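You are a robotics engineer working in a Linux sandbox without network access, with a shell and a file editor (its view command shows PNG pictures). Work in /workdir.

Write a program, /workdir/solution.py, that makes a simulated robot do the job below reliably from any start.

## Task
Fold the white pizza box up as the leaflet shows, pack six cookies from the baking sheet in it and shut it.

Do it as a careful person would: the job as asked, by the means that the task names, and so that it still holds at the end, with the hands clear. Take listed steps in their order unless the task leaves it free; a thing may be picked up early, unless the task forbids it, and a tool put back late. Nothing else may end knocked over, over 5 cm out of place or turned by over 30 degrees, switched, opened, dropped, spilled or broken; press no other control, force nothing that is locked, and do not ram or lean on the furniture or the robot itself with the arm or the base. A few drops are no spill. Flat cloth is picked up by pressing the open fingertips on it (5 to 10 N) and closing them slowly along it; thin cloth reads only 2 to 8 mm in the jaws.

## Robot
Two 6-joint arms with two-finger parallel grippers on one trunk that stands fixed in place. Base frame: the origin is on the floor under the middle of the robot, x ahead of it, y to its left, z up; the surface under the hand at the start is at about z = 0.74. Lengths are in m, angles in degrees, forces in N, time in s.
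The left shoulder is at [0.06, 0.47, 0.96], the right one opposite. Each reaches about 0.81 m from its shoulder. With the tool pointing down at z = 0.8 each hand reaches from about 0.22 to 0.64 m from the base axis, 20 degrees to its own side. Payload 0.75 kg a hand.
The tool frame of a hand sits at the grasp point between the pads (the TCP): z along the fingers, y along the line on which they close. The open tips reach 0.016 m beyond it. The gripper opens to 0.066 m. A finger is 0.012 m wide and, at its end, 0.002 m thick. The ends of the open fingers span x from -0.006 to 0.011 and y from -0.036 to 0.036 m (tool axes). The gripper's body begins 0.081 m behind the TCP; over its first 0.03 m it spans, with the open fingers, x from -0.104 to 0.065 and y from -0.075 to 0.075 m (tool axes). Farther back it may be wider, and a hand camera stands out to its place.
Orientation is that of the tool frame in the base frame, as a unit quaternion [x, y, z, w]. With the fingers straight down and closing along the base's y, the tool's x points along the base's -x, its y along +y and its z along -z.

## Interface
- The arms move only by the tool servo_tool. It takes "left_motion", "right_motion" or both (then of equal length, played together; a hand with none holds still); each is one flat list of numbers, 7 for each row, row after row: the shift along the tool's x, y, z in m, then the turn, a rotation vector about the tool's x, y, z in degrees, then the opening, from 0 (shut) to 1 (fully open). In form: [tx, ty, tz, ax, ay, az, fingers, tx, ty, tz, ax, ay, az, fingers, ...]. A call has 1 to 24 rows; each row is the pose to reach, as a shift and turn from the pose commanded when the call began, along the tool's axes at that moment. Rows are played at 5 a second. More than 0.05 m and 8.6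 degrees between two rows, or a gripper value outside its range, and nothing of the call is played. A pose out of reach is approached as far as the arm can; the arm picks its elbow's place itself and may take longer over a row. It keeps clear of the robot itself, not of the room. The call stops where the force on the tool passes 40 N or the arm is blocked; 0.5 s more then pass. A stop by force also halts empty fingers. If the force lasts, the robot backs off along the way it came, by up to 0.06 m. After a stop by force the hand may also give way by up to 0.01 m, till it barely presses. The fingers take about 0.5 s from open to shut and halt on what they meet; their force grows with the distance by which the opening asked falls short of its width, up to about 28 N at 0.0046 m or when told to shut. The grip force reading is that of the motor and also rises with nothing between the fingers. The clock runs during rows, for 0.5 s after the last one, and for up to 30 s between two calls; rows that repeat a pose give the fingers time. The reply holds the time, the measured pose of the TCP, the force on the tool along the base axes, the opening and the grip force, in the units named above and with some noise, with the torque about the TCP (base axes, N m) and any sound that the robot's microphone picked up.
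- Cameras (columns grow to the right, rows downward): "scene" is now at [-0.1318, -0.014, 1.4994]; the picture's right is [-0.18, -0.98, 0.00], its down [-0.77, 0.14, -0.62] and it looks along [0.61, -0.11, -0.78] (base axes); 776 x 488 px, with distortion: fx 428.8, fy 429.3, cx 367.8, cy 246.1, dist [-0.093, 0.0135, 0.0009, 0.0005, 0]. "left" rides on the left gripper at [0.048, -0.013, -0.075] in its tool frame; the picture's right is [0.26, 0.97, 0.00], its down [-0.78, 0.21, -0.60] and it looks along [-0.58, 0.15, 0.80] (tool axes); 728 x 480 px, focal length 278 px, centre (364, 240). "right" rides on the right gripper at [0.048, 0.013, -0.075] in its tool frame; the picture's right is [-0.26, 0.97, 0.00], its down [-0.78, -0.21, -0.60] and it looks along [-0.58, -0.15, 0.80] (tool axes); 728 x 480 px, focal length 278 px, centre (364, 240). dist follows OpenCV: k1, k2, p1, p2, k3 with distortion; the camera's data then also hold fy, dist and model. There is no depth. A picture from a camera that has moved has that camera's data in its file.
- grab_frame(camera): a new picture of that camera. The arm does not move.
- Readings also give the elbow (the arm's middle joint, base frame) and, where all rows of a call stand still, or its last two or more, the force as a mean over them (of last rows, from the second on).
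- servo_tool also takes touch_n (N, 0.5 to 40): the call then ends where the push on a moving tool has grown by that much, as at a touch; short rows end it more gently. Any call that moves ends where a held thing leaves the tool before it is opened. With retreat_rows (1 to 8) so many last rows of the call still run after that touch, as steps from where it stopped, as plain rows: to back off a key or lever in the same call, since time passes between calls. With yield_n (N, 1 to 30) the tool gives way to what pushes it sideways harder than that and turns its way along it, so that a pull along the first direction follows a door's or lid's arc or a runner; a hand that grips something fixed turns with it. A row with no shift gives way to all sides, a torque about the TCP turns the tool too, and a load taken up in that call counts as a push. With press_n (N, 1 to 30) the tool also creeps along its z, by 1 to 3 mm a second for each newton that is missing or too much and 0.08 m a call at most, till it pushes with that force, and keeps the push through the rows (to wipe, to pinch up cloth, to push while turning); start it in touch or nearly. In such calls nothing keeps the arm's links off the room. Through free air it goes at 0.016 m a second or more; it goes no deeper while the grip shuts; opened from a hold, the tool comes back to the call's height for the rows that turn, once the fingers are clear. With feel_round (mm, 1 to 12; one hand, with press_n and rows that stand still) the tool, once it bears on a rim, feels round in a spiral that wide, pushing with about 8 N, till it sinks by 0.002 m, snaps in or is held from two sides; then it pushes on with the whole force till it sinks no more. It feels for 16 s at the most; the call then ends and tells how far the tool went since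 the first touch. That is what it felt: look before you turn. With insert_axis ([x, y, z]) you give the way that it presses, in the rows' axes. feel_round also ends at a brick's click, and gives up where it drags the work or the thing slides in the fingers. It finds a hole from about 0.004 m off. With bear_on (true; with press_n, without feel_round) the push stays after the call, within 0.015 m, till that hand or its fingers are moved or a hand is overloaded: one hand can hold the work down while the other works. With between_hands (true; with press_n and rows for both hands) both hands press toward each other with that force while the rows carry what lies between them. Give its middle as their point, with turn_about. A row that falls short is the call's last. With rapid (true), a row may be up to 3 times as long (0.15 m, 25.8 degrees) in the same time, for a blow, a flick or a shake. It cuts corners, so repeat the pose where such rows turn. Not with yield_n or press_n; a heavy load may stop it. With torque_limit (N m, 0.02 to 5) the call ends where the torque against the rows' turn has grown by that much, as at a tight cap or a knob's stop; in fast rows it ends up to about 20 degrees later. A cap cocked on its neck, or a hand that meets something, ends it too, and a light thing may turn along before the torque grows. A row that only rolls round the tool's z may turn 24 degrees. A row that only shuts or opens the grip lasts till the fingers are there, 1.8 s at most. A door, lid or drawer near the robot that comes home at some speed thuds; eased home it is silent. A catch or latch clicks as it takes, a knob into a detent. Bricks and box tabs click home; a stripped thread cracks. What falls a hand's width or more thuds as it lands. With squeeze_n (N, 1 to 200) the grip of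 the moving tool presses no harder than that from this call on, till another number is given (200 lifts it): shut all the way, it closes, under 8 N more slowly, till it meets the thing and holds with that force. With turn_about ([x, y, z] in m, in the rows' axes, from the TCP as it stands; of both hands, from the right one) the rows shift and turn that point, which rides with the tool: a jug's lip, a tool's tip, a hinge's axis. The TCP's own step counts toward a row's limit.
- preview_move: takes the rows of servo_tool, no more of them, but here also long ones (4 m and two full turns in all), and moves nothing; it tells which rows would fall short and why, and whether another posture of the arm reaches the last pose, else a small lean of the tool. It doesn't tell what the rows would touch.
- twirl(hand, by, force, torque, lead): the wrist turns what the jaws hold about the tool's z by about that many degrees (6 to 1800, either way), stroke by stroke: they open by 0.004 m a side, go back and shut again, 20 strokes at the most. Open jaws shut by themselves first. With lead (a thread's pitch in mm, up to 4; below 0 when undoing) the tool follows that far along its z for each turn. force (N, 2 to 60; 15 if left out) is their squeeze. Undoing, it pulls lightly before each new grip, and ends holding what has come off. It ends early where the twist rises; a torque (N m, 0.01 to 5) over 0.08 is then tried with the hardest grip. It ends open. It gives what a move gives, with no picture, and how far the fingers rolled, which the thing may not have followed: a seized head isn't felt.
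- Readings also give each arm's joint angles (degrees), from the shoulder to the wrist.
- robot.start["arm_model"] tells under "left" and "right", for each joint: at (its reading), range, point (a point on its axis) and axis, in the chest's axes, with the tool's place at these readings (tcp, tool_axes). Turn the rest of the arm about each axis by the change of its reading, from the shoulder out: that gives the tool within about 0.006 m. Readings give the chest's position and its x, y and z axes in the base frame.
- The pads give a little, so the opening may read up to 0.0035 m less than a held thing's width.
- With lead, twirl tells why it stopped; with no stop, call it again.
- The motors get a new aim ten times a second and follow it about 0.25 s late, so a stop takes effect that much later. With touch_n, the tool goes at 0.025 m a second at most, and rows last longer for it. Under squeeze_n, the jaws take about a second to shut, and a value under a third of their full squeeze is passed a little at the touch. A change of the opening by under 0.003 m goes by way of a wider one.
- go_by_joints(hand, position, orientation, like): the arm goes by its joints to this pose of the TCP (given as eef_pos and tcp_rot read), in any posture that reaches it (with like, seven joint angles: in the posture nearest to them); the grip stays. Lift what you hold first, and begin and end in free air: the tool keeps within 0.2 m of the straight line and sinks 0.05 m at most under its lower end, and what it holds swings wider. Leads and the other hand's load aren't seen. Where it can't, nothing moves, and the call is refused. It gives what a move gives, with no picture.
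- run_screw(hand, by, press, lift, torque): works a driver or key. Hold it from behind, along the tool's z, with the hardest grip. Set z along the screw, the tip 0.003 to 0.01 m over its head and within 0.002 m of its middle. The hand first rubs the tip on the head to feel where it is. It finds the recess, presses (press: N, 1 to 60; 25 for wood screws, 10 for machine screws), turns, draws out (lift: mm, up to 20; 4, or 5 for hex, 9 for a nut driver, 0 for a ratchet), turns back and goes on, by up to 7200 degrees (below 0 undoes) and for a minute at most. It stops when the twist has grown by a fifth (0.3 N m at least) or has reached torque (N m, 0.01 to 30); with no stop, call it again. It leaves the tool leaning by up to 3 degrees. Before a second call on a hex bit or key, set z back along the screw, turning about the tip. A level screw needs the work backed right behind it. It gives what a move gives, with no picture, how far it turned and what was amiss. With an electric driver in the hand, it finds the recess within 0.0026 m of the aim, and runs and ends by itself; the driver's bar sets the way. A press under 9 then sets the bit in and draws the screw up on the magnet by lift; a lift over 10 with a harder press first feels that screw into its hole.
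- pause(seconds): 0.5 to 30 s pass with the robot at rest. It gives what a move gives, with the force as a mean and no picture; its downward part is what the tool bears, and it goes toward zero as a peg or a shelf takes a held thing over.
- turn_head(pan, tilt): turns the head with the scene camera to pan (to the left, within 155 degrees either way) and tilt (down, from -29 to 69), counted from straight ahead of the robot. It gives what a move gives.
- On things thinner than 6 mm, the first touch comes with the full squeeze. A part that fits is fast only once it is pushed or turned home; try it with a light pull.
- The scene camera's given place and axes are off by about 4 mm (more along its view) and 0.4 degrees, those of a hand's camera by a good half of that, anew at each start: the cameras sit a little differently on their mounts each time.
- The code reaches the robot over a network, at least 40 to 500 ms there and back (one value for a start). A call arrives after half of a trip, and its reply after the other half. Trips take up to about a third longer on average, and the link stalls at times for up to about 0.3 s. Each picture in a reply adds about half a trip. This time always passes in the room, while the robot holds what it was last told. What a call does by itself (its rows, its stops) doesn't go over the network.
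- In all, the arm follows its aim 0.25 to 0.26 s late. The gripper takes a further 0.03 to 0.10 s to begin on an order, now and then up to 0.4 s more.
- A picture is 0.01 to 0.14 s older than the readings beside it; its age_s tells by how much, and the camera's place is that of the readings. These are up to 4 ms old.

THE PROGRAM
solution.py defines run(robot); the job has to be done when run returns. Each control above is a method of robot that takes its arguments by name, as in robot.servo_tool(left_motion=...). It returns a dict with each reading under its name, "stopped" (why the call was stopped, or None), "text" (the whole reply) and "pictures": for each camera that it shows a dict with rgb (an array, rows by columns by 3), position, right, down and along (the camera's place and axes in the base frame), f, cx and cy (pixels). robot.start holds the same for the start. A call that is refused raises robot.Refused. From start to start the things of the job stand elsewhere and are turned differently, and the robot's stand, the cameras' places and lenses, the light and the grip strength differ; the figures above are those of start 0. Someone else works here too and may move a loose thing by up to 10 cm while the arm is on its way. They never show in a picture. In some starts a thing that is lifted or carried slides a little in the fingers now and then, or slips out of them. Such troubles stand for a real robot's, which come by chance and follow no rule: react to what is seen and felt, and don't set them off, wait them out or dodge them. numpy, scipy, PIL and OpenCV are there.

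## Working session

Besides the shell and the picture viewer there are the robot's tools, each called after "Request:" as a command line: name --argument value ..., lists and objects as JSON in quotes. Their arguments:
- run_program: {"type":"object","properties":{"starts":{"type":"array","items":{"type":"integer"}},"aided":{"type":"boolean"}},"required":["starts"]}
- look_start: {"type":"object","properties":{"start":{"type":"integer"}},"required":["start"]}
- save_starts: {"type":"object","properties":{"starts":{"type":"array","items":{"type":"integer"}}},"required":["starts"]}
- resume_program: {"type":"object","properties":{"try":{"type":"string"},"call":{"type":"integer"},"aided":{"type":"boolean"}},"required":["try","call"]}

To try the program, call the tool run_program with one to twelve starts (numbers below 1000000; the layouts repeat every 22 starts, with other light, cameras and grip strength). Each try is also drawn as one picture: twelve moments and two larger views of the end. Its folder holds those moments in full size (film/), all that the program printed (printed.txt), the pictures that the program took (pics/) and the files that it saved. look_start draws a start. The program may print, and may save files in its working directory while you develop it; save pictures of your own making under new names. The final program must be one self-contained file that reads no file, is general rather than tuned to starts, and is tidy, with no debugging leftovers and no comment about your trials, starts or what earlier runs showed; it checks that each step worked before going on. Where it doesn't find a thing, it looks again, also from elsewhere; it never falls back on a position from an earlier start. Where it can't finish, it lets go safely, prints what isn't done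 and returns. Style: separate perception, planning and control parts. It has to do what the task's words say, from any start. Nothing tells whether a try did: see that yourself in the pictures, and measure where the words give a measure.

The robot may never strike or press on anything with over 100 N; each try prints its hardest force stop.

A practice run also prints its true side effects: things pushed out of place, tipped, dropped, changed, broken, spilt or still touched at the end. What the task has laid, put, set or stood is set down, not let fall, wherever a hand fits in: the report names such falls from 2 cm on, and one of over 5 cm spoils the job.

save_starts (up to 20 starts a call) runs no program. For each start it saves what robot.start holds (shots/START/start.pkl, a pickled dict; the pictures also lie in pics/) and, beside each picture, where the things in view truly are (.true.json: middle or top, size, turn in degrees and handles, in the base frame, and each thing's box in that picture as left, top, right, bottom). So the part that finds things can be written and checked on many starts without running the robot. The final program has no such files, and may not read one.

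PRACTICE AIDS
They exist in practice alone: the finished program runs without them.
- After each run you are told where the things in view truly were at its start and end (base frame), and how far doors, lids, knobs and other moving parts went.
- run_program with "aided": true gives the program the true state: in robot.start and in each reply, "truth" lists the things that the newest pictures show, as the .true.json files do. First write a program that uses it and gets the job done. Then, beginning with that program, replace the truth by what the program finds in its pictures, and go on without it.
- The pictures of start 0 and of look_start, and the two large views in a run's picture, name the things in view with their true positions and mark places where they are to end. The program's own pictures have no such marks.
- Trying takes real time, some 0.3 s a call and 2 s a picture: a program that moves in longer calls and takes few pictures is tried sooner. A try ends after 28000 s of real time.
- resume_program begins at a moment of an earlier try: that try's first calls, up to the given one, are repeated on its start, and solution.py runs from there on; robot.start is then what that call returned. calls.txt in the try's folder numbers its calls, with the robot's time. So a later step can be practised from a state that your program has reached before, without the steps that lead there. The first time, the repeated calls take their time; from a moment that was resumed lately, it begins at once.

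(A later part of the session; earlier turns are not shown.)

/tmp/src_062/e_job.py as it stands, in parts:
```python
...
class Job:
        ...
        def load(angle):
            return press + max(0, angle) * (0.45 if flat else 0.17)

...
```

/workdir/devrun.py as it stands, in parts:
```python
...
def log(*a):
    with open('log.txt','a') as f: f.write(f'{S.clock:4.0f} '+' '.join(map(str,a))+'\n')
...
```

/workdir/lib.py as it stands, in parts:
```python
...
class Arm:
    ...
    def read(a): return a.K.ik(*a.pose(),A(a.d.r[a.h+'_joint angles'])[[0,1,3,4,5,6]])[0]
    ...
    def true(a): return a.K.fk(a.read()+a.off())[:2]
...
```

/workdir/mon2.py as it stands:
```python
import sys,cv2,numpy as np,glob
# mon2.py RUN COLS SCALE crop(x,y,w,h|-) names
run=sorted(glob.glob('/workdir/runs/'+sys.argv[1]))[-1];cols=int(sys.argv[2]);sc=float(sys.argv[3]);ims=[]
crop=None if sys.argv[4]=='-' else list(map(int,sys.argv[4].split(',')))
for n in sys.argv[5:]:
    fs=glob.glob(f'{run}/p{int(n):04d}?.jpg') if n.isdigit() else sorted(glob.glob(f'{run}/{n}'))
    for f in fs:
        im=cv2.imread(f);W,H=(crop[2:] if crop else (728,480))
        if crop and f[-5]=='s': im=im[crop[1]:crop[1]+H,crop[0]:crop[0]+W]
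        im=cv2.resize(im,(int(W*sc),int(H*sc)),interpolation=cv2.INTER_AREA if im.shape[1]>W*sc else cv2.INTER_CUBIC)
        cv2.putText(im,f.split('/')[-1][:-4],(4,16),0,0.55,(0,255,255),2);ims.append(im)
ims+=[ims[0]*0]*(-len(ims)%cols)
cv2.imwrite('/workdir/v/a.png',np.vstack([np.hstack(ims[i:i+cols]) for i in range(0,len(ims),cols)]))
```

```bash
cd /workdir && cat > rl <<'E'
#!/bin/bash
# rl RUN_start nth nlines
f=/workdir/runs/$1/log.txt; t=$(grep -n "> roll_front" $f | sed -n ${2:-1}p | cut -d: -f1); echo "== $1"; tail -n +$t $f | head -${3:-40} | grep -v "look#\|plan wall\|shut r" | sed -E 's/stopped in //; s/\(the readings.*//; s/; the commanded.*//; s/\([0-9]+,-?[0-9]+,[0-9]+\) //; s/ ls=[0-9]+//; s/ rs=[0-9]+//; s/ +/ /g' | cut -c1-110
E
chmod +x rl; ./rl 062_start9 1 34; ./rl 062_start5 1 34; ./rl 062_start19 1 36
```

```text
== 062_start9
 632 > roll_front
 648 #287 r [-97 53 22] e [-0 -1 1] F [-1 -3 11] w2 fw=29 lfe=89
 648 plan roll l (0,0.05,1,-15) c6
 654 #291 l [50 -213 38] e [3 -2 -4] F [1 -1 2] w12 fw=29 wt=1 iw=1 rfe=87 lfe=89
 661 #296 l [42 -121 84] e [-6 -5 2] F [3 -6 1] w29 fw=84 wt=6 iw=5 rfe=88 lfe=90
 664 #299 l [43 -100 68] e [-4 2 6] F [2 -6 5] w60 fw=91 wt=28 iw=14 rfe=94
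 667 #302 l [45 -89 44] e [-2 3 5] F [1 -3 6] w60 fw=90 wt=60 iw=23 rfe=98
 669 #305 l [47 -91 28] e [-0 0 2] F [2 -4 6] w48 fw=85 wt=89 iw=29 rfe=89
 672 #308 l [54 -92 20] e [8 3 -3] F [2 -4 5] w27 fw=88 wt=97 iw=50 rfe=90
 676 #311 l [49 -92 7] e [2 -3 -2] F [2 -3 7] w28 fw=89 wt=97 iw=60 rfe=90
 678 #314 l [49 -91 7] e [2 -2 -3] F [3 -5 5] w28 fw=89 wt=97 iw=60 rfe=90
 680 #317 l [48 -91 6] e [2 -2 -3] F [9 -14 4] w28 fw=89 wt=97 iw=59 rfe=90
 683 #320 l [49 -98 8] e [0 3 -2] F [-4 8 -4] w13 fw=90 wt=70 iw=110 rfe=90
 685 #323 l [49 -100 9] e [-0 -2 1] F [-4 7 -4] w9 fw=90 wt=70 iw=110 rfe=90
 688 shut l 8.7
 689 #327 l [49 -100 9] e [-0 0 0] F [-4 7 -5] w9 fw=90 wt=70 iw=110 rfe=90
 691 #330 r [-97 54 22] e [-2 3 -0] F [-1 -1 1] w2 fw=90 wt=70 iw=110 rfe=90
 694 #333 r [-92 69 57] e [3 -0 -1] F [-4 -2 -4] w55 fw=90 wt=70 iw=110 rfe=90
 694 plan lock r (-0.08,20,25,1) c1
 704 #339 r [-79 -96 72] e [0 -0 1] F [2 1 1] w0 fw=90 wt=69 iw=111 rfe=90
 708 #344 r [-83 -96 58] e [-0 -1 2] F [1 1 3] w0 fw=90 wt=69 iw=111 rfe=90
 710 #347 r [-84 -95 55] e [-1 1 -1] F [3 3 2] w0 fw=90 wt=69 iw=111 rfe=90
 713 #350 l [48 -101 14] e [-2 1 5] F [-2 3 -3] w9 fw=90 wt=69 iw=111 rfe=90
 715 #353 r [-84 -96 52] e [-1 0 1] F [-0 1 14] w0 fw=90 wt=70 iw=110 rfe=90
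 718 #356 l [47 -101 14] e [-1 0 0] F [-1 2 -3] w9 fw=90 wt=71 iw=109 rfe=90
 720 #359 r [-85 -96 52] e [-2 0 1] F [-2 -1 23] w0 fw=90 wt=77 iw=104 rfe=90
 722 #362 l [48 -101 15] e [0 -0 1] F [-1 2 -3] w9 fw=90 wt=79 iw=101 rfe=90
== 062_start5
 544 > roll_front
 556 #290 r [-95 52 21] e [-0 -0 0] F [1 -0 9] w2 lfe=88
 556 plan roll l (0,0.05,1,0) c1
 561 #294 l [52 -208 53] e [1 -2 -0] F [-1 -0 1] w11 fw=36 wt=1 iw=1 rfe=86 lfe=88
 567 #299 l [49 -119 81] e [-2 0 -1] F [3 -7 2] w30 fw=88 wt=5 iw=4 rfe=89
 569 #302 l [48 -104 68] e [-2 2 6] F [3 -6 5] w60 fw=91 wt=28 iw=14 rfe=94
 571 #305 l [49 -93 42] e [-2 2 4] F [1 -3 5] w60 fw=88 wt=64 iw=24 rfe=95
 572 #308 l [49 -95 30] e [-2 1 3] F [-0 -3 7] w48 fw=83 wt=86 iw=32 rfe=89
 574 #311 l [53 -97 19] e [1 -2 -4] F [1 -3 4] w27 fw=88 wt=94 iw=58 rfe=90
 577 #314 l [53 -94 10] e [2 -4 0] F [1 -6 9] w28 fw=89 wt=97 iw=58 rfe=90
 578 #317 l [53 -93 8] e [2 -2 -2] F [3 -13 9] w28 fw=90 wt=97 iw=58 rfe=90
 579 #320 l [54 -93 8] e [2 0 -2] F [3 -11 5] w28 fw=90 wt=97 iw=58 rfe=90
 581 #323 l [54 -102 10] e [2 3 -1] F [-1 3 -4] w9 fw=90 wt=70 iw=110 rfe=90
 583 #326 l [54 -102 10] e [-0 -0 0] F [-1 1 -5] w9 fw=90 wt=70 iw=110 rfe=90
 584 shut l 8.8
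 586 #330 l [54 -102 10] e [-0 -0 0] F [-1 1 -4] w9 fw=90 wt=70 iw=110 rfe=90
 587 #333 r [-95 51 22] e [-2 3 -0] F [-1 1 -0] w2 fw=90 wt=70 iw=110 rfe=90
 589 #336 r [-91 64 57] e [1 -3 -1] F [-5 -2 -3] w55 fw=90 wt=70 iw=110 rfe=90
 589 plan lock r (-0.08,20,25,1) c1
 598 #342 r [-73 -100 72] e [3 1 1] F [-1 -1 1] w0 fw=90 wt=70 iw=110 rfe=90
 600 #347 r [-78 -101 56] e [-1 -1 0] F [1 2 2] w0 fw=90 wt=70 iw=110 rfe=90
 601 #350 r [-78 -100 54] e [1 1 -2] F [-4 -4 -0] w0 fw=90 wt=70 iw=110 rfe=90
 602 #353 l [53 -102 12] e [-0 1 2] F [-0 2 -2] w9 fw=90 wt=70 iw=110 rfe=90
 604 #356 r [-78 -99 53] e [1 1 2] F [5 6 13] w0 fw=90 wt=70 iw=110 rfe=90
 605 #359 l [52 -103 12] e [-0 -0 0] F [-1 1 -3] w9 fw=90 wt=70 iw=110 rfe=90
 607 #362 r [-78 -100 52] e [0 1 1] F [2 3 21] w0 fw=90 wt=71 iw=109 rfe=90
 608 #365 l [52 -103 12] e [-0 -0 -0] F [-0 1 -3] w9 fw=90 wt=72 iw=108 rfe=90
== 062_start19
 598 > roll_front
 617 #251 r [-94 58 22] e [-0 -1 1] F [-1 0 15] w2 fw=44 lfe=88
 617 plan roll l (0,0.05,1,0) c1
 623 #255 l [46 -188 60] e [-3 4 -3] F [-0 0 1] w13 fw=44 wt=1 iw=1 rfe=87 lfe=88
 631 #260 l [49 -119 83] e [-1 -5 1] F [5 -5 2] w30 fw=85 wt=4 iw=3 rfe=88 lfe=90
 634 #263 l [48 -98 67] e [-2 2 4] F [3 -5 4] w60 fw=91 wt=28 iw=14 rfe=94
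 638 #266 l [48 -87 43] e [-2 2 4] F [1 -2 5] w61 fw=87 wt=62 iw=25 rfe=94
 641 #269 l [48 -87 29] e [-2 2 3] F [0 -1 7] w47 fw=82 wt=85 iw=31 rfe=89
 644 STOP row 5 (left hand): the held thing left the tool
 644 #272 l [51 -89 21] e [1 2 -2] F [-4 7 2] w31 fw=87 wt=80 iw=65 rfe=89
 647 #275 l [51 -88 31] e [-1 0 8] F [6 -8 -0] w28 fw=87 wt=79 iw=65 rfe=89
 651 #278 l [51 -90 20] e [-5 1 11] F [6 -10 9] w28 fw=88 wt=79 iw=69 rfe=89
 654 #281 l [52 -89 8] e [-3 0 -2] F [2 -3 6] w27 fw=88 wt=78 iw=80 rfe=89
 656 #284 l [50 -89 7] e [1 -1 -2] F [-7 9 -2] w27 fw=88 wt=78 iw=80 rfe=89
 660 #287 l [51 -97 8] e [2 2 -2] F [-5 9 -5] w9 fw=90 wt=70 iw=110 rfe=90
 668 #290 l [51 -97 9] e [-1 -1 1] F [-4 5 -3] w9 fw=90 wt=70 iw=110 rfe=90
 670 shut l 9.0
 672 #294 l [51 -97 10] e [-0 -0 1] F [-2 4 -3] w9 fw=90 wt=70 iw=110 rfe=90
 675 #297 r [-92 58 27] e [-3 -1 5] F [-2 0 -6] w2 fw=90 wt=70 iw=110 rfe=90
 678 #300 r [-95 69 76] e [-4 -5 12] F [-4 -2 -1] w55 fw=90 wt=70 iw=110 rfe=90
 678 plan lock r (-0.07,30,15,1) c1
 690 #306 r [-72 -94 71] e [-0 -0 0] F [-2 -0 2] w0 fw=90 wt=70 iw=110 rfe=90
 695 #311 r [-74 -94 58] e [0 -1 2] F [-1 -1 3] w0 fw=90 wt=70 iw=110 rfe=90 lfe=90
 697 #314 r [-74 -94 57] e [-0 -1 1] F [-1 -1 3] w0 fw=90 wt=70 iw=110 rfe=90 lfe=90
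 700 #317 l [52 -97 14] e [-1 1 4] F [0 3 -2] w9 fw=90 wt=71 iw=109 rfe=90 lfe=90
 703 #320 r [-75 -93 53] e [-0 0 2] F [-3 -2 18] w0 fw=90 wt=72 iw=108 rfe=90 lfe=90
 706 #323 l [52 -97 14] e [-0 -0 0] F [-1 2 -3] w9 fw=90 wt=73 iw=107 rfe=90 lfe=90
 708 #326 r [-75 -93 52] e [-1 1 1] F [-4 -3 24] w0 fw=90 wt=80 iw=101 rfe=90 lfe=90
 711 #329 l [51 -97 14] e [-0 -0 0] F [-1 1 -3] w9 fw=90 wt=80 iw=101 rfe=90 lfe=90
```

```bash
cd /workdir && ./rl 062_start13 1 26; ./rl 062_start8 1 36; python3 mon2.py 062_start7 2 1 - 307 320 367 366
```

```text
== 062_start13
 565 > roll_front
 579 #301 r [-88 59 22] e [-2 -1 1] F [-1 -2 14] w2 fw=42 lfe=88
 579 plan roll l (0,0.05,1,0) c1
 584 #305 l [55 -189 59] e [-2 2 -2] F [-0 1 1] w12 fw=42 wt=1 iw=1 rfe=88 lfe=88
 589 #310 l [54 -117 83] e [-3 -7 1] F [2 -6 2] w30 fw=84 wt=4 iw=3 rfe=88 lfe=90
 591 #313 l [54 -92 69] e [-4 4 6] F [2 -6 5] w60 fw=91 wt=29 iw=14 rfe=94
 593 #316 l [55 -83 43] e [-2 3 4] F [-0 -3 6] w60 fw=89 wt=42 iw=46 rfe=94
 595 #319 l [63 -85 24] e [6 1 -2] F [0 -4 4] w48 fw=88 wt=37 iw=91 rfe=89
 597 #322 l [64 -85 23] e [6 3 0] F [3 -4 7] w27 fw=89 wt=37 iw=108 rfe=89
 598 STOP row 1 (left hand): the held thing left the tool
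 598 #325 l [63 -85 22] e [6 -3 13] F [-3 6 2] w27 fw=89 wt=37 iw=109 rfe=90
 600 #328 l [64 -83 23] e [4 4 13] F [5 -13 2] w28 fw=90 wt=36 iw=110 rfe=91
 602 #331 l [61 -84 16] e [1 4 7] F [6 -10 9] w28 fw=90 wt=36 iw=114 rfe=91
 603 STOP row 2 (left hand): the held thing left the tool
 603 #334 l [58 -85 4] e [-2 0 -5] F [-3 9 1] w27 fw=90 wt=37 iw=119 rfe=90
 603 !! folding the front wall and locking it: row 2 (left hand): the held thing left the tool
 621 > roll_front
== 062_start8
 617 > roll_front
 633 #280 r [-92 53 22] e [-1 -2 1] F [-3 -3 13] w2 fw=38 lfe=88
 633 plan roll l (0,0.05,1,-15) c7
 639 #284 l [59 -200 50] e [4 0 -7] F [-1 0 2] w12 fw=38 wt=1 iw=1 rfe=86 lfe=88
 646 #289 l [49 -123 82] e [-5 -6 0] F [5 -5 1] w30 fw=85 wt=5 iw=4 rfe=88 lfe=90
 649 #292 l [48 -102 69] e [-6 -0 6] F [4 -6 5] w60 fw=91 wt=29 iw=14 rfe=94
 652 #295 l [51 -90 43] e [-3 1 4] F [2 -4 5] w60 fw=90 wt=62 iw=23 rfe=98
 655 #298 l [63 -85 26] e [10 7 -1] F [3 -3 5] w48 fw=90 wt=72 iw=46 rfe=94
 657 STOP row 5 (left hand): the held thing left the tool
 657 #301 l [61 -94 15] e [7 2 -8] F [-5 7 1] w27 fw=88 wt=72 iw=84 rfe=89
 661 #304 l [60 -95 25] e [1 -1 2] F [5 -4 -2] w25 fw=87 wt=63 iw=78 rfe=89
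 664 #307 l [53 -91 30] e [-10 1 21] F [2 -5 7] w28 fw=90 wt=61 iw=76 rfe=93
 666 #310 l [54 -93 11] e [-4 -1 1] F [-2 -0 5] w27 fw=90 wt=68 iw=88 rfe=92
 668 #313 l [57 -93 7] e [-0 -2 -2] F [2 -8 4] w27 fw=90 wt=68 iw=90 rfe=91
 671 #316 l [57 -102 6] e [4 2 -4] F [-8 10 -3] w9 fw=90 wt=69 iw=111 rfe=90
 679 #319 l [57 -102 6] e [0 -0 1] F [-5 6 -3] w9 fw=90 wt=68 iw=112 rfe=90
 681 shut l 8.6
 682 #323 l [57 -102 7] e [0 -0 0] F [-4 4 -4] w9 fw=90 wt=68 iw=112 rfe=90
 685 #326 r [-90 54 27] e [-5 -0 5] F [-2 1 -5] w2 fw=90 wt=68 iw=112 rfe=90
 688 #329 r [-94 62 70] e [-2 -5 6] F [-2 -3 -3] w55 fw=90 wt=67 iw=113 rfe=90
 688 plan lock r (-0.07,20,15,1) c1
 698 #335 r [-68 -98 70] e [-0 -1 -1] F [0 0 3] w0 fw=90 wt=66 iw=114 rfe=90
 702 #340 r [-73 -96 56] e [-2 0 0] F [-2 -0 4] w0 fw=90 wt=66 iw=114 rfe=90 lfe=90
 704 #343 r [-73 -96 55] e [-0 2 -1] F [2 4 2] w0 fw=90 wt=66 iw=114 rfe=90 lfe=90
 706 #346 l [56 -102 10] e [5 5 4] F [-1 1 -2] w8 fw=90 wt=66 iw=114 rfe=90 lfe=90
 709 #349 r [-72 -98 53] e [-1 -0 2] F [2 7 19] w0 fw=90 wt=68 iw=112 rfe=90 lfe=90
 711 #352 l [57 -102 11] e [-1 -1 0] F [-0 0 -3] w9 fw=90 wt=68 iw=112 rfe=90 lfe=90
 713 #355 r [-73 -97 53] e [-2 -1 2] F [1 4 24] w0 fw=90 wt=69 iw=111 rfe=90 lfe=90
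 716 #358 l [56 -102 10] e [-0 -0 -0] F [0 -0 -4] w9 fw=90 wt=69 iw=111 rfe=90 lfe=90
```

View /workdir/v/a.png

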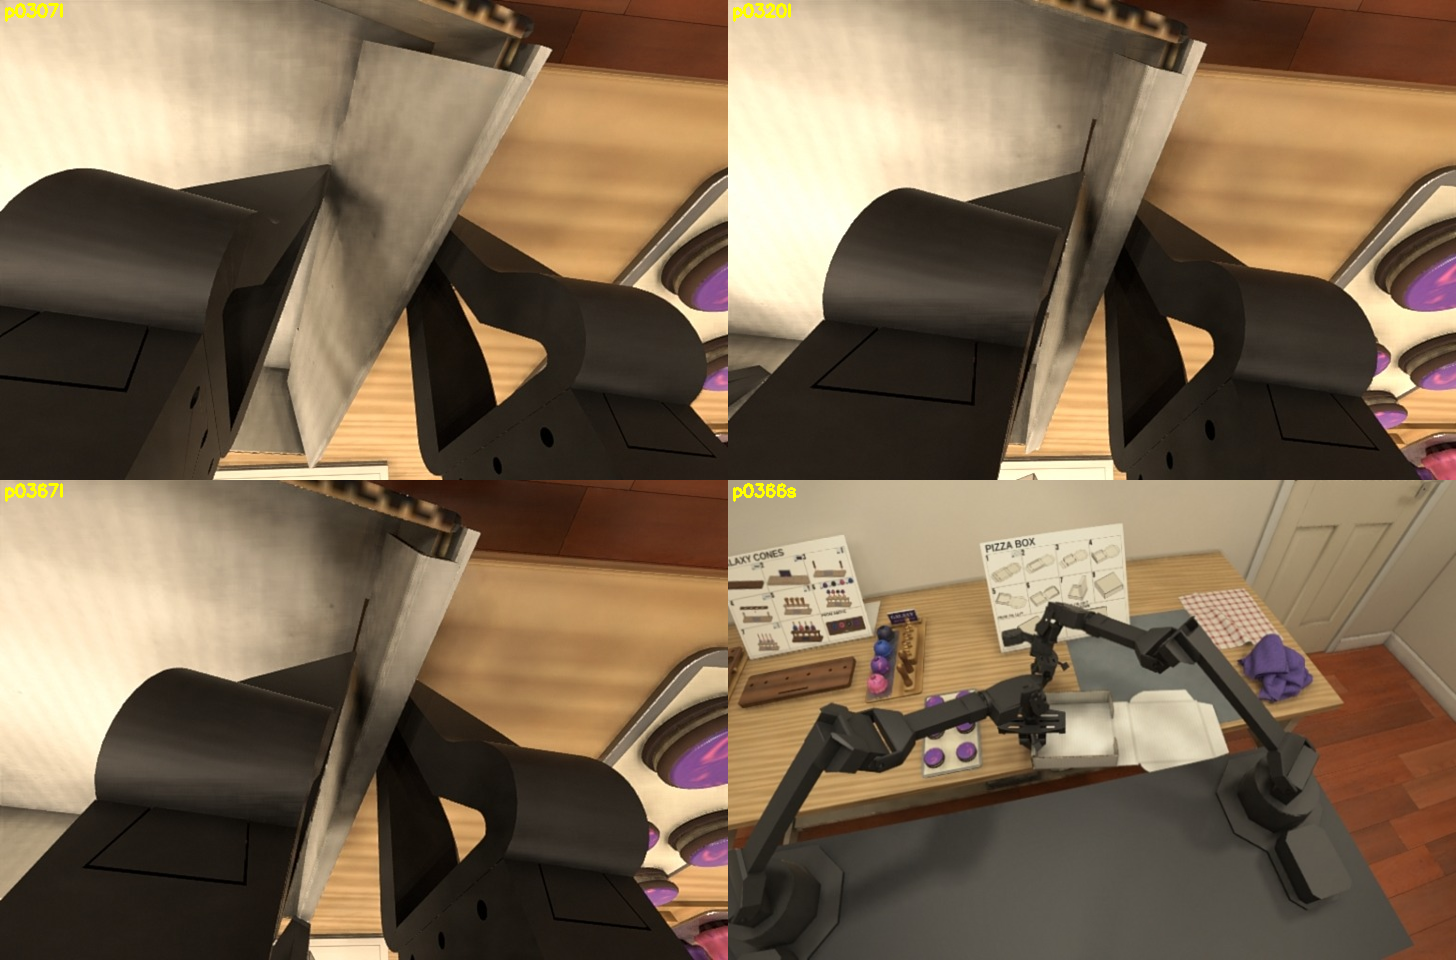

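```bash
cd /workdir && for s in 9 5 19 8; do ./rl 062_start$s 1 62 | tail -n +30 | head -22 | sed 's/ rfe=90//; s/ lfe=90//'; echo; done
```

```text
 724 #365 r [-85 -94 51] e [-2 1 -0] F [-4 -4 28] w0 fw=90 wt=81 iw=99
 727 #368 l [45 -99 20] e [-2 1 5] F [1 -1 -0] w31 fw=90 wt=94 iw=85
 730 #371 r [-86 -36 85] e [-2 -1 -1] F [-4 -4 -4] w0 fw=89 wt=94 iw=85
 734 #374 l [63 -98 69] e [2 0 -9] F [-5 8 -2] w43 fw=89 wt=94 iw=85
 734 ## folding the left wing up
 734 plan both_ends r (ls,0,-1,0,0) c1
 765 plan lever r (llw,0.04,-1) c4
 772 L w66.0 t-3.7 B[-24.3 5.8] A[43.6 1.4] F[-3 -2 1] g0 
 774 L w66.0 t-4.0 B[-22.9 6.6] A[44.9 1.9] F[-3 -1 -0] g0 
 775 L w64.9 t-3.1 B[-21.1 2.1] A[45.7 -1.5] F[-4 -3 21] g0 
 776 L w64.3 t-2.8 B[-20.6 1.6] A[45.6 -1.6] F[-4 -3 28] g0 
 776 seat rise 0.4 F28
 778 L w59.6 t-2.5 B[-16.4 1.1] A[45.1 -1.6] F[3 -0 23] g6 
 780 L w55.2 t-2.1 B[-16.3 0.8] A[40.8 -1.3] F[6 0 21] g13 
 785 L w53.7 t15.1 B[-18.0 1.1] A[35.8 15.6] F[10 1 19] g13 
 787 L w65.6 t-0.3 B[-22.6 2.8] A[45.0 2.4] F[-5 -3 5] g0 
 795 seat rise -0.6 F23
 813 seat rise -1.0 F20
 823 plan overbend r (llw,(62.33),136,0.055,1) c2

 610 #371 l [52 -103 13] e [-0 -0 0] F [0 1 -2] w9 fw=90 wt=76 iw=105
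 612 #374 r [-79 -100 52] e [-0 1 1] F [6 5 25] w0 fw=90 wt=77 iw=103
 613 #377 l [52 -103 13] e [-0 -0 -0] F [0 2 -3] w9 fw=90 wt=79 iw=102
 615 SOUND heard: click, click
 615 #380 r [-79 -100 51] e [0 1 0] F [0 1 30] w0 fw=90 wt=80 iw=100
 617 #383 l [53 -102 13] e [-1 -0 0] F [-2 4 -1] w30 fw=90 wt=94 iw=85
 619 #386 r [-79 -44 87] e [-1 -1 1] F [-6 -4 -2] w0 fw=89 wt=94 iw=85
 621 #389 l [53 -102 66] e [0 -1 -6] F [-1 2 -3] w42 fw=89 wt=94 iw=85
 621 ## folding the left wing up
 621 plan both_ends r (ls,0,-1,0,0) c1
 642 plan lever r (llw,0.052,-1) c5
 648 L w65.6 t-3.5 B[-23.7 6.6] A[43.8 2.5] F[-3 -1 2] g0 
 649 L w63.7 t-3.7 B[-23.1 2.7] A[42.4 -1.6] F[-13 -4 25] g0 
 650 L w64.2 t-4.0 B[-23.5 2.9] A[42.5 -1.7] F[-10 -4 22] g0 
 650 seat rise 1.2 F22
 651 L w54.4 t-2.7 B[-14.8 1.3] A[41.6 -1.4] F[4 2 16] g7 
 653 L w54.0 t-2.6 B[-16.6 1.4] A[39.3 -1.1] F[9 2 17] g13 
 658 L w52.3 t14.3 B[-21.5 1.6] A[31.1 15.0] F[9 3 20] g12 
 660 L w65.8 t-0.6 B[-23.0 4.6] A[44.8 3.9] F[-4 -1 3] g0 
 665 seat rise -0.3 F20

 711 #329 l [51 -97 14] e [-0 -0 0] F [-1 1 -3] w9 fw=90 wt=80 iw=101
 714 #332 r [-76 -92 52] e [-1 1 1] F [2 1 30] w0 fw=90 wt=80 iw=100
 717 #335 l [51 -97 14] e [-0 -0 -0] F [-2 2 -5] w9 fw=90 wt=80 iw=100
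 720 #338 r [-75 -92 52] e [-1 1 1] F [2 1 30] w0 fw=90 wt=80 iw=100
 723 #341 l [51 -96 14] e [0 0 0] F [-2 -0 -4] w9 fw=90 wt=81 iw=100
 726 #344 r [-75 -91 51] e [-1 1 0] F [4 3 34] w0 fw=90 wt=81 iw=99
 729 #347 r [-76 -31 84] e [-2 2 -2] F [-6 -4 -2] w0 fw=90 wt=82 iw=99
 735 #352 l [50 -89 8] e [1 0 -2] F [-0 0 1] w30 fw=90 wt=80 iw=99
 738 #355 l [51 -90 7] e [2 -0 -3] F [-1 -0 1] w30 fw=90 wt=80 iw=99
 741 #358 l [51 -91 8] e [2 -2 -1] F [4 -7 -0] w30 fw=90 wt=80 iw=99
 744 #361 l [50 -97 10] e [0 3 -0] F [-6 10 0] w9 fw=90 wt=80 iw=100
 752 #364 l [49 -98 12] e [-1 -0 2] F [-4 8 -2] w9 fw=90 wt=80 iw=100
 755 shut l 8.8
 757 #368 l [50 -98 13] e [-1 -0 1] F [-4 6 -2] w9 fw=90 wt=80 iw=100
 757 plan lock r (-0.08,20,25,-1) c6
 766 #372 r [-77 -95 71] e [3 -0 -0] F [-2 -2 0] w0 fw=90 wt=80 iw=100
 771 #377 r [-80 -90 57] e [2 -0 1] F [8 7 2] w0 fw=90 wt=80 iw=100
 774 #380 r [-81 -91 56] e [0 -2 0] F [6 5 3] w0 fw=90 wt=80 iw=100
 776 #383 l [49 -97 16] e [-3 -1 4] F [1 -2 -2] w9 fw=90 wt=80 iw=100
 780 #386 r [-82 -91 52] e [-1 -1 1] F [-4 -4 15] w0 fw=90 wt=80 iw=100
 782 #389 l [48 -97 17] e [-0 0 0] F [1 -0 -3] w9 fw=90 wt=80 iw=100
 785 #392 r [-82 -91 52] e [-1 -1 1] F [6 4 22] w0 fw=90 wt=80 iw=100

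 716 #358 l [56 -102 10] e [-0 -0 -0] F [0 -0 -4] w9 fw=90 wt=69 iw=111
 718 #361 r [-72 -97 53] e [-2 -1 2] F [-0 4 30] w0 fw=90 wt=71 iw=109
 720 #364 l [57 -102 10] e [-0 -0 -0] F [1 0 -3] w9 fw=90 wt=74 iw=107
 723 #367 r [-72 -97 52] e [-2 -1 1] F [-1 4 30] w0 fw=90 wt=76 iw=105
 725 #370 l [57 -101 10] e [-0 -0 -0] F [1 -1 -4] w9 fw=90 wt=78 iw=103
 727 #373 r [-72 -96 51] e [-2 -0 0] F [-0 2 31] w0 fw=90 wt=80 iw=101
 730 #376 r [-67 -37 88] e [3 -1 2] F [-4 -4 -3] w0 fw=90 wt=80 iw=101
 736 #381 l [54 -91 5] e [0 3 -5] F [-3 6 3] w30 fw=90 wt=78 iw=100
 738 #384 l [56 -96 7] e [3 -2 -3] F [-3 4 -3] w30 fw=90 wt=78 iw=100
 740 #387 l [53 -92 11] e [-1 2 1] F [-3 5 -1] w30 fw=90 wt=78 iw=100
 743 #390 l [54 -102 12] e [0 1 2] F [-8 11 -0] w8 fw=90 wt=78 iw=102
 746 #393 l [54 -102 12] e [-0 -0 0] F [-6 9 0] w8 fw=90 wt=78 iw=102
 748 shut l 8.5
 750 #397 l [55 -102 13] e [-0 -0 1] F [-6 8 -3] w8 fw=90 wt=78 iw=102
 750 plan lock r (-0.07,20,15,1) c1
 752 #400 r [-65 -97 72] e [-0 1 1] F [0 2 5] w0 fw=90 wt=78 iw=102
 756 #405 r [-67 -100 68] e [1 -6 12] F [3 5 20] w0 fw=90 wt=78 iw=102
 758 #408 r [-69 -102 68] e [-2 -8 12] F [2 2 31] w0 fw=90 wt=78 iw=102
 761 #411 l [54 -102 10] e [0 -4 -3] F [-6 5 -8] w8 fw=90 wt=78 iw=102
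 763 STOP row 3 (right hand): the force on the tool passed its limit at 42 N 
 763 #414 r [-70 -99 65] e [-2 -7 14] F [1 0 2] w0 fw=90 wt=78 iw=102
 766 #417 r [-73 -42 110] e [-4 -2 10] F [-3 -4 -1] w0 fw=90 wt=78 iw=102
```

```bash
cd /workdir && sed -n '/def roll_front/,/# --- cookies/p' /tmp/src_059/e_job.py; sed -n '/^def lock_poses/,/^def cookie_poses/p' /tmp/src_059/d_planning.py; grep -c "click" runs/05[6-9]_start*/log.txt | tr '\n' ' '
```

```text
    def roll_front(self):
        hold, roll, lock = self.planner.roll(self.box)
        left, right = self.left, self.right
        grip = self.approach(hold)[1]
        self.pinch(right, grip)
        right.move([shifted(grip, -UP * MM, opening=0, lever=0)], hold=2)
        self.eyes.look(give=6)
        poses = self.approach(roll, alone=False)
        left.move(poses[1:5], step=0.008, swing=4, squeeze_n=200)
        for first in range(5, len(poses), 2):
            left.push(poses[first:first + 2], step=0.008, swing=4)
        left.push([shifted(poses[-1], -UP * 2 * MM, opening=0)], hold=5)
        for _ in range(2):
            if left.width() > 0.0105:
                left.move([poses[-4]._replace(opening=0.036)], hold=3)
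                left.reach(shifted(poses[-4], -UP * 7 * MM, opening=0.036))
                left.push([shifted(pose, -UP * 4 * MM) for pose in poses[-2:]], step=0.005)
                left.shut()
        if not 0.006 < left.width() < 0.0105:
            raise Setback("the inner wall did not roll in")
        right.move([grip._replace(opening=0, press=0)])
        right.let_go(0.055, 0.04)
        self.eyes.box = self.box.bent({"front": 90, "rim": 90, "inner": 88, "left side": 89, "right side": 89})
        with contextlib.suppress(Setback):
            self.eyes.look(right)
        above, down = self.approach(self.planner.lock(self.box, left.body()), alone=False)
        right.reach(shifted(down, UP * 5 * MM, press=0))
        for press in (10, 18, 25):
            right.move([down._replace(press=press)], hold=2)
        for opening in (0.02, 0.035):
            left.move([left.aim()._replace(opening=opening)], hold=3)
        right.move([down._replace(press=0), shifted(above, UP * 0.01 + self.box.axes[:, 1] * 0.06)])
        left.let_go(0.04, 0.06)
        self.eyes.look(left, [front_guesses()])

    # --- cookies ---
def lock_poses(box, option):
    """Press on the rim of the rolled wall, so that its tabs go home."""
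    along, lean, sideways, sense = option
    origin, axes = box.hinge("front")
    pose = Pose(origin + axes @ vec(-0.006, along, 0.051),
                axes @ rot_y(-lean) @ rot_x(sideways) @ tool_axes(-UP, vec(0, sense, 0)), 0)
    return [shifted(pose, UP * 0.02), pose._replace(press=10, lever=0)]


def cookie_poses(arm, top, option):
runs/056_start0/log.txt:0 runs/056_start10/log.txt:1 runs/056_start14/log.txt:1 runs/056_start21/log.txt:0 runs/056_start7/log.txt:0 runs/057_start1/log.txt:0 runs/057_start12/log.txt:0 runs/057_start17/log.txt:0 runs/057_start4/log.txt:0 runs/058_start0/log.txt:0 runs/058_start10/log.txt:0 runs/058_start12/log.txt:1 runs/058_start14/log.txt:0 runs/058_start21/log.txt:0 runs/058_start4/log.txt:0 runs/059_start0/log.txt:1 runs/059_start10/log.txt:0 runs/059_start12/log.txt:0 runs/059_start14/log.txt:0 runs/059_start21/log.txt:0 runs/059_start4/log.txt:1 runs/059_start9/log.txt:0 
```

```bash
cd /workdir && for f in runs/05[789]_start*/log.txt; do if grep -q click $f; then echo "== $f"; grep -B4 -A2 "click" $f | grep -v "look#" | sed -E 's/\([0-9]+,-?[0-9]+,[0-9]+\) //; s/ +/ /g' | cut -c1-120 | head -7; fi; done | head -70
```

```text
== runs/058_start12/log.txt
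1050 plan lock r (-0.07,20,0,1) c1
1063 SOUND heard: click, click
1072 ## folding the left wing up
== runs/059_start0/log.txt
 577 #338 r [-82 -92 56] e [-2 1 -0] F [7 5 1] w0 fw=90 wt=70 iw=110 ls=92 rs=88
 578 #341 r [-79 -92 54] e [0 1 -2] F [-6 -5 -1] w0 fw=90 wt=70 iw=110 ls=92 rs=88
 580 #344 r [-79 -93 52] e [0 -0 1] F [2 4 14] w0 fw=90 wt=71 iw=109 ls=92 rs=88
 582 #347 r [-79 -93 52] e [0 -0 1] F [-2 0 20] w0 fw=90 wt=72 iw=108 ls=92 rs=88
 583 SOUND heard: click, click
 583 #350 r [-79 -92 51] e [0 0 0] F [4 5 26] w0 fw=90 wt=80 iw=100 ls=92 rs=89
 585 #353 l [55 -96 13] e [-1 -1 -1] F [4 -7 1] w20 fw=90 wt=90 iw=89 ls=92 rs=89
== runs/059_start4/log.txt
 600 #349 r [-69 -92 53] e [0 -0 -3] F [-5 -5 0] w0 fw=90 wt=71 iw=110 ls=88 rs=91
 601 #352 r [-69 -91 52] e [0 0 1] F [-0 1 11] w0 fw=90 wt=71 iw=109 ls=88 rs=91
 603 #355 r [-69 -92 52] e [0 -0 1] F [2 2 18] w0 fw=90 wt=71 iw=109 ls=88 rs=91
 605 #358 r [-69 -91 51] e [0 0 -0] F [4 3 24] w0 fw=90 wt=79 iw=102 ls=89 rs=89
 607 SOUND heard: click, click
 607 #361 l [58 -96 20] e [-12 -5 1] F [2 -2 -0] w20 fw=90 wt=83 iw=96 ls=89 rs=89
 609 #364 l [57 -96 20] e [-0 0 0] F [-1 2 -1] w35 fw=90 wt=84 iw=95 ls=89 rs=89
```

```bash
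cd /workdir && for s in 19 8 7; do echo "== $s"; python3 - $s <<'E'
import sys,re
L=open(f'runs/062_start{sys.argv[1]}/log.txt').read().split('\n');on=False;best=None;n=0
for l in L:
    if 'plan lock' in l or '> roll' in l or '!!' in l:
        if best: print(best);n+=1
        best=None;on='plan lock' in l;opt=l.split()[4] if on else ''
        if n>13: break
    m=re.match(r' *(\d+) +#(\d+) r (\[.*?\]) e (\[.*?\]) F (\[.*?\]) w0 (\S+) (.*)',l)
    if on and m and float(m[5][1:-1].split()[2])>20: best=f'{m[1]} #{m[2]} {opt} {m[3]} F{m[5]} '+m[7].replace('fw=90 ','').replace(' rfe=90','').replace(' lfe=90','')
E
done; python3 mon2.py 062_start19 2 1 - 345 353
```

```text
== 19
726 #344 (-0.07,30,15,1) [-75 -91 51] F[4 3 34] wt=81 iw=99 ls=90 rs=89
802 #410 (-0.08,20,25,-1) [-83 -90 51] F[-5 -3 33] wt=84 iw=97 ls=90 rs=89
877 #476 (-0.08,30,25,1) [-81 -91 51] F[-7 -5 34] wt=83 iw=97 ls=90 rs=89
952 #542 (-0.08,20,25,-1) [-82 -89 49] F[-8 -6 31] wt=83 iw=98 ls=90 rs=89
1120 #685 (-0.07,20,15,1) [-72 -91 51] F[-1 -2 32] wt=80 iw=100 ls=91 rs=89
1173 #732 (-0.07,20,15,1) [-72 -93 60] F[6 -1 37] wt=79 iw=101 ls=91 rs=89
1226 #779 (-0.07,20,15,1) [-66 -93 65] F[6 1 37] wt=78 iw=102 ls=91 rs=89
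1338 #861 (-0.07,20,15,1) [-71 -90 61] F[1 -2 35] wt=77 iw=103 ls=92 rs=89
1390 #908 (-0.07,20,15,1) [-67 -92 65] F[1 -3 36] wt=76 iw=104 ls=91 rs=89
1437 #949 (-0.07,20,15,1) [-62 -99 69] F[0 -6 24] wt=76 iw=105 ls=91 rs=89
1483 #990 (-0.07,20,15,1) [-64 -98 68] F[9 3 23] wt=75 iw=105 ls=91 rs=89
1620 #1099 (-0.07,20,15,1) [-75 -91 51] F[2 3 31] wt=76 iw=104 ls=92 rs=89
1667 #1140 (-0.07,20,15,1) [-67 -95 66] F[9 5 36] wt=76 iw=104 ls=91 rs=89
1725 #1193 (-0.07,20,15,1) [-65 -92 62] F[9 1 38] wt=76 iw=105 ls=91 rs=89
== 8
727 #373 (-0.07,20,15,1) [-72 -96 51] F[-0 2 31] wt=80 iw=101 ls=91 rs=89
758 #408 (-0.07,20,15,1) [-69 -102 68] F[2 2 31] wt=78 iw=102 ls=91 rs=89
798 #455 (-0.07,20,15,1) [-67 -98 62] F[2 -5 39] wt=77 iw=104 ls=91 rs=89
842 #508 (-0.07,20,15,1) [-67 -98 60] F[3 0 40] wt=75 iw=105 ls=91 rs=89
960 #614 (-0.08,20,25,1) [-79 -96 51] F[-1 -0 33] wt=76 iw=104 ls=92 rs=89
1015 #679 (-0.08,20,25,1) [-75 -97 51] F[1 2 33] wt=75 iw=105 ls=91 rs=89
1068 #744 (-0.08,20,25,1) [-74 -97 51] F[-4 -3 32] wt=75 iw=106 ls=91 rs=89
1123 #809 (-0.08,20,25,1) [-78 -96 51] F[-4 -1 36] wt=75 iw=106 ls=91 rs=89
1227 #906 (-0.08,20,25,1) [-79 -96 51] F[-4 -2 33] wt=75 iw=106 ls=92 rs=89
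1366 #1025 (-0.08,20,25,1) [-77 -99 52] F[-3 -2 36] wt=74 iw=106 ls=92 rs=89
1420 #1090 (-0.08,20,25,1) [-76 -97 51] F[1 2 33] wt=75 iw=106 ls=91 rs=89
1474 #1155 (-0.08,20,25,1) [-76 -96 51] F[-2 -2 32] wt=74 iw=106 ls=91 rs=89
1529 #1220 (-0.08,20,25,1) [-78 -95 51] F[-2 -1 30] wt=74 iw=107 ls=91 rs=88
1659 #1335 (-0.08,20,25,1) [-78 -96 51] F[4 3 31] wt=74 iw=106 ls=92 rs=88
== 7
634 #369 (-0.08,20,25,1) [-77 -99 53] F[-5 -4 31] wt=66 iw=114 ls=92 rs=88
668 #431 (-0.08,20,25,1) [-78 -99 52] F[2 3 33] wt=71 iw=109 ls=88 rs=88
705 #496 (-0.08,20,25,1) [-78 -100 52] F[-1 2 33] wt=72 iw=108 ls=88 rs=88
1123 #953 (-0.08,20,25,1) [-77 -100 53] F[4 4 32] wt=68 iw=112 ls=92 rs=88
1164 #1018 (-0.08,20,25,1) [-79 -100 52] F[-4 -3 34] wt=80 iw=100 ls=89 rs=89
1205 #1083 (-0.08,20,25,1) [-74 -98 51] F[-4 -3 36] wt=79 iw=101 ls=89 rs=89
1245 #1148 (-0.08,20,25,1) [-75 -99 51] F[-2 2 34] wt=78 iw=102 ls=89 rs=89
1342 #1257 (-0.08,20,25,1) [-77 -100 52] F[-5 -6 37] wt=77 iw=103 ls=92 rs=89
1383 #1322 (-0.08,20,25,1) [-78 -97 51] F[4 5 30] wt=76 iw=104 ls=92 rs=89
1424 #1387 (-0.08,20,25,1) [-77 -97 51] F[6 9 29] wt=76 iw=105 ls=91 rs=89
1465 #1452 (-0.08,20,25,1) [-74 -99 51] F[-0 3 32] wt=75 iw=105 ls=91 rs=89
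1538 #1525 (-0.07,20,15,1) [-67 -97 61] F[1 3 33] wt=74 iw=106 ls=92 rs=89
1570 #1572 (-0.07,20,15,1) [-61 -102 65] F[7 -3 36] wt=73 iw=107 ls=92 rs=88
1597 #1619 (-0.07,20,15,1) [-61 -95 57] F[8 -1 34] wt=66 iw=114 ls=88 rs=88
```

View /workdir/v/a.png

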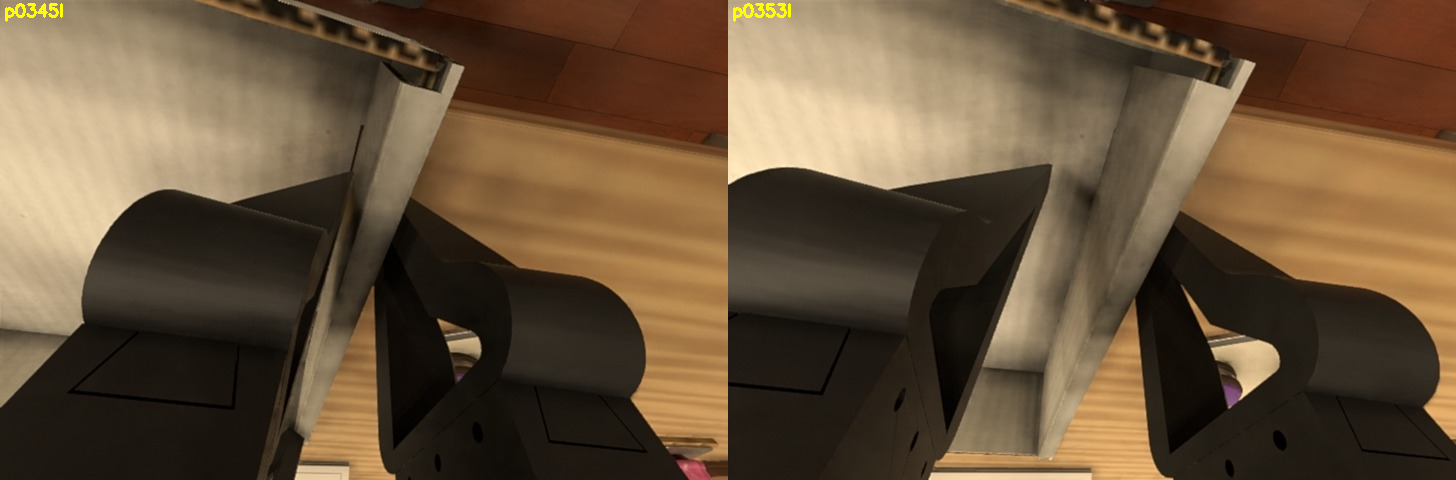

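```bash
cd /workdir && for s in 9 5 19; do echo "== $s"; f=runs/062_start$s/log.txt; t=$(grep -n "> roll_front" $f | head -1 | cut -d: -f1); tail -n +$t $f | head -50 | grep " wt=.* ls=\|click" | grep -v look | sed -E 's/ e \[[^]]*\]//; s/\([0-9]+,-?[0-9]+,[0-9]+\) //; s/ +/ /g; s/\[[^]]*\] F/F/' | cut -c1-90 | sed -n '4,7p;10p;18,30p'; done; python3 - <<'E'
import json
for c in ['scene']:
  for t in json.load(open(f'/workdir/shots/4/pics/000_{c}.true.json'))['things']:
    if 'pizza' in t['name']: print(t['name'][16:],t.get('size'))
E
```

```text
== 9
 667 #302 l F [1 -3 6] w60 fw=90 wt=60 iw=23 ls=92 rs=84 rfe=98
 669 #305 l F [2 -4 6] w48 fw=85 wt=89 iw=29 ls=92 rs=90 rfe=89
 672 #308 l F [2 -4 5] w27 fw=88 wt=97 iw=50 ls=92 rs=90 rfe=90
 676 #311 l F [2 -3 7] w28 fw=89 wt=97 iw=60 ls=92 rs=90 rfe=90
 683 #320 l F [-4 8 -4] w13 fw=90 wt=70 iw=110 ls=92 rs=88 rfe=90
 713 #350 l F [-2 3 -3] w9 fw=90 wt=69 iw=111 ls=92 rs=88 rfe=90
 715 #353 r F [-0 1 14] w0 fw=90 wt=70 iw=110 ls=92 rs=88 rfe=90
 718 #356 l F [-1 2 -3] w9 fw=90 wt=71 iw=109 ls=92 rs=88 rfe=90
 720 #359 r F [-2 -1 23] w0 fw=90 wt=77 iw=104 ls=92 rs=89 rfe=90
 722 #362 l F [-1 2 -3] w9 fw=90 wt=79 iw=101 ls=92 rs=89 rfe=90
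 724 SOUND heard: click, click
 724 #365 r F [-4 -4 28] w0 fw=90 wt=81 iw=99 ls=92 rs=89 rfe=90
 727 #368 l F [1 -1 -0] w31 fw=90 wt=94 iw=85 ls=92 rs=90 rfe=90
 730 #371 r F [-4 -4 -4] w0 fw=89 wt=94 iw=85 ls=92 rs=90 rfe=90
 734 #374 l F [-5 8 -2] w43 fw=89 wt=94 iw=85 ls=92 rs=90 rfe=90
== 5
 571 #305 l F [1 -3 5] w60 fw=88 wt=64 iw=24 ls=92 rs=84 rfe=95
 572 #308 l F [-0 -3 7] w48 fw=83 wt=86 iw=32 ls=92 rs=90 rfe=89
 574 #311 l F [1 -3 4] w27 fw=88 wt=94 iw=58 ls=92 rs=90 rfe=90
 577 #314 l F [1 -6 9] w28 fw=89 wt=97 iw=58 ls=92 rs=90 rfe=90
 581 #323 l F [-1 3 -4] w9 fw=90 wt=70 iw=110 ls=92 rs=88 rfe=90
 602 #353 l F [-0 2 -2] w9 fw=90 wt=70 iw=110 ls=92 rs=88 rfe=90
 604 #356 r F [5 6 13] w0 fw=90 wt=70 iw=110 ls=92 rs=88 rfe=90
 605 #359 l F [-1 1 -3] w9 fw=90 wt=70 iw=110 ls=92 rs=88 rfe=90
 607 #362 r F [2 3 21] w0 fw=90 wt=71 iw=109 ls=92 rs=88 rfe=90
 608 #365 l F [-0 1 -3] w9 fw=90 wt=72 iw=108 ls=92 rs=88 rfe=90
 609 #368 r F [3 3 26] w0 fw=90 wt=74 iw=106 ls=92 rs=88 rfe=90
 610 #371 l F [0 1 -2] w9 fw=90 wt=76 iw=105 ls=92 rs=89 rfe=90
 612 #374 r F [6 5 25] w0 fw=90 wt=77 iw=103 ls=92 rs=89 rfe=90
 613 #377 l F [0 2 -3] w9 fw=90 wt=79 iw=102 ls=92 rs=89 rfe=90
 615 SOUND heard: click, click
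 615 #380 r F [0 1 30] w0 fw=90 wt=80 iw=100 ls=92 rs=89 rfe=90
 617 #383 l F [-2 4 -1] w30 fw=90 wt=94 iw=85 ls=92 rs=90 rfe=90
 619 #386 r F [-6 -4 -2] w0 fw=89 wt=94 iw=85 ls=92 rs=90 rfe=90
== 19
 638 #266 l F [1 -2 5] w61 fw=87 wt=62 iw=25 ls=92 rs=84 rfe=94
 641 #269 l F [0 -1 7] w47 fw=82 wt=85 iw=31 ls=92 rs=90 rfe=89
 644 #272 l F [-4 7 2] w31 fw=87 wt=80 iw=65 ls=92 rs=89 rfe=89
 647 #275 l F [6 -8 -0] w28 fw=87 wt=79 iw=65 ls=92 rs=89 rfe=89
 656 #284 l F [-7 9 -2] w27 fw=88 wt=78 iw=80 ls=92 rs=89 rfe=89
 697 #314 r F [-1 -1 3] w0 fw=90 wt=70 iw=110 ls=91 rs=88 rfe=90 lfe=90
 700 #317 l F [0 3 -2] w9 fw=90 wt=71 iw=109 ls=90 rs=88 rfe=90 lfe=90
 703 #320 r F [-3 -2 18] w0 fw=90 wt=72 iw=108 ls=90 rs=88 rfe=90 lfe=90
 706 #323 l F [-1 2 -3] w9 fw=90 wt=73 iw=107 ls=90 rs=88 rfe=90 lfe=90
 708 #326 r F [-4 -3 24] w0 fw=90 wt=80 iw=101 ls=90 rs=89 rfe=90 lfe=90
 711 #329 l F [-1 1 -3] w9 fw=90 wt=80 iw=101 ls=90 rs=89 rfe=90 lfe=90
 714 #332 r F [2 1 30] w0 fw=90 wt=80 iw=100 ls=90 rs=89 rfe=90 lfe=90
 717 #335 l F [-2 2 -5] w9 fw=90 wt=80 iw=100 ls=90 rs=89 rfe=90 lfe=90
 720 #338 r F [2 1 30] w0 fw=90 wt=80 iw=100 ls=90 rs=89 rfe=90 lfe=90
 723 #341 l F [-2 -0 -4] w9 fw=90 wt=81 iw=100 ls=90 rs=89 rfe=90 lfe=90
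 726 #344 r F [4 3 34] w0 fw=90 wt=81 iw=99 ls=90 rs=89 rfe=90 lfe=90
 729 #347 r F [-6 -4 -2] w0 fw=90 wt=82 iw=99 ls=90 rs=89 rfe=90 lfe=90
 735 #352 l F [-0 0 1] w30 fw=90 wt=80 iw=99 ls=90 rs=89 rfe=90 lfe=90
 [0.193, 0.203, 0.003]
inside [0.166, 0.166]
right front ear None
```

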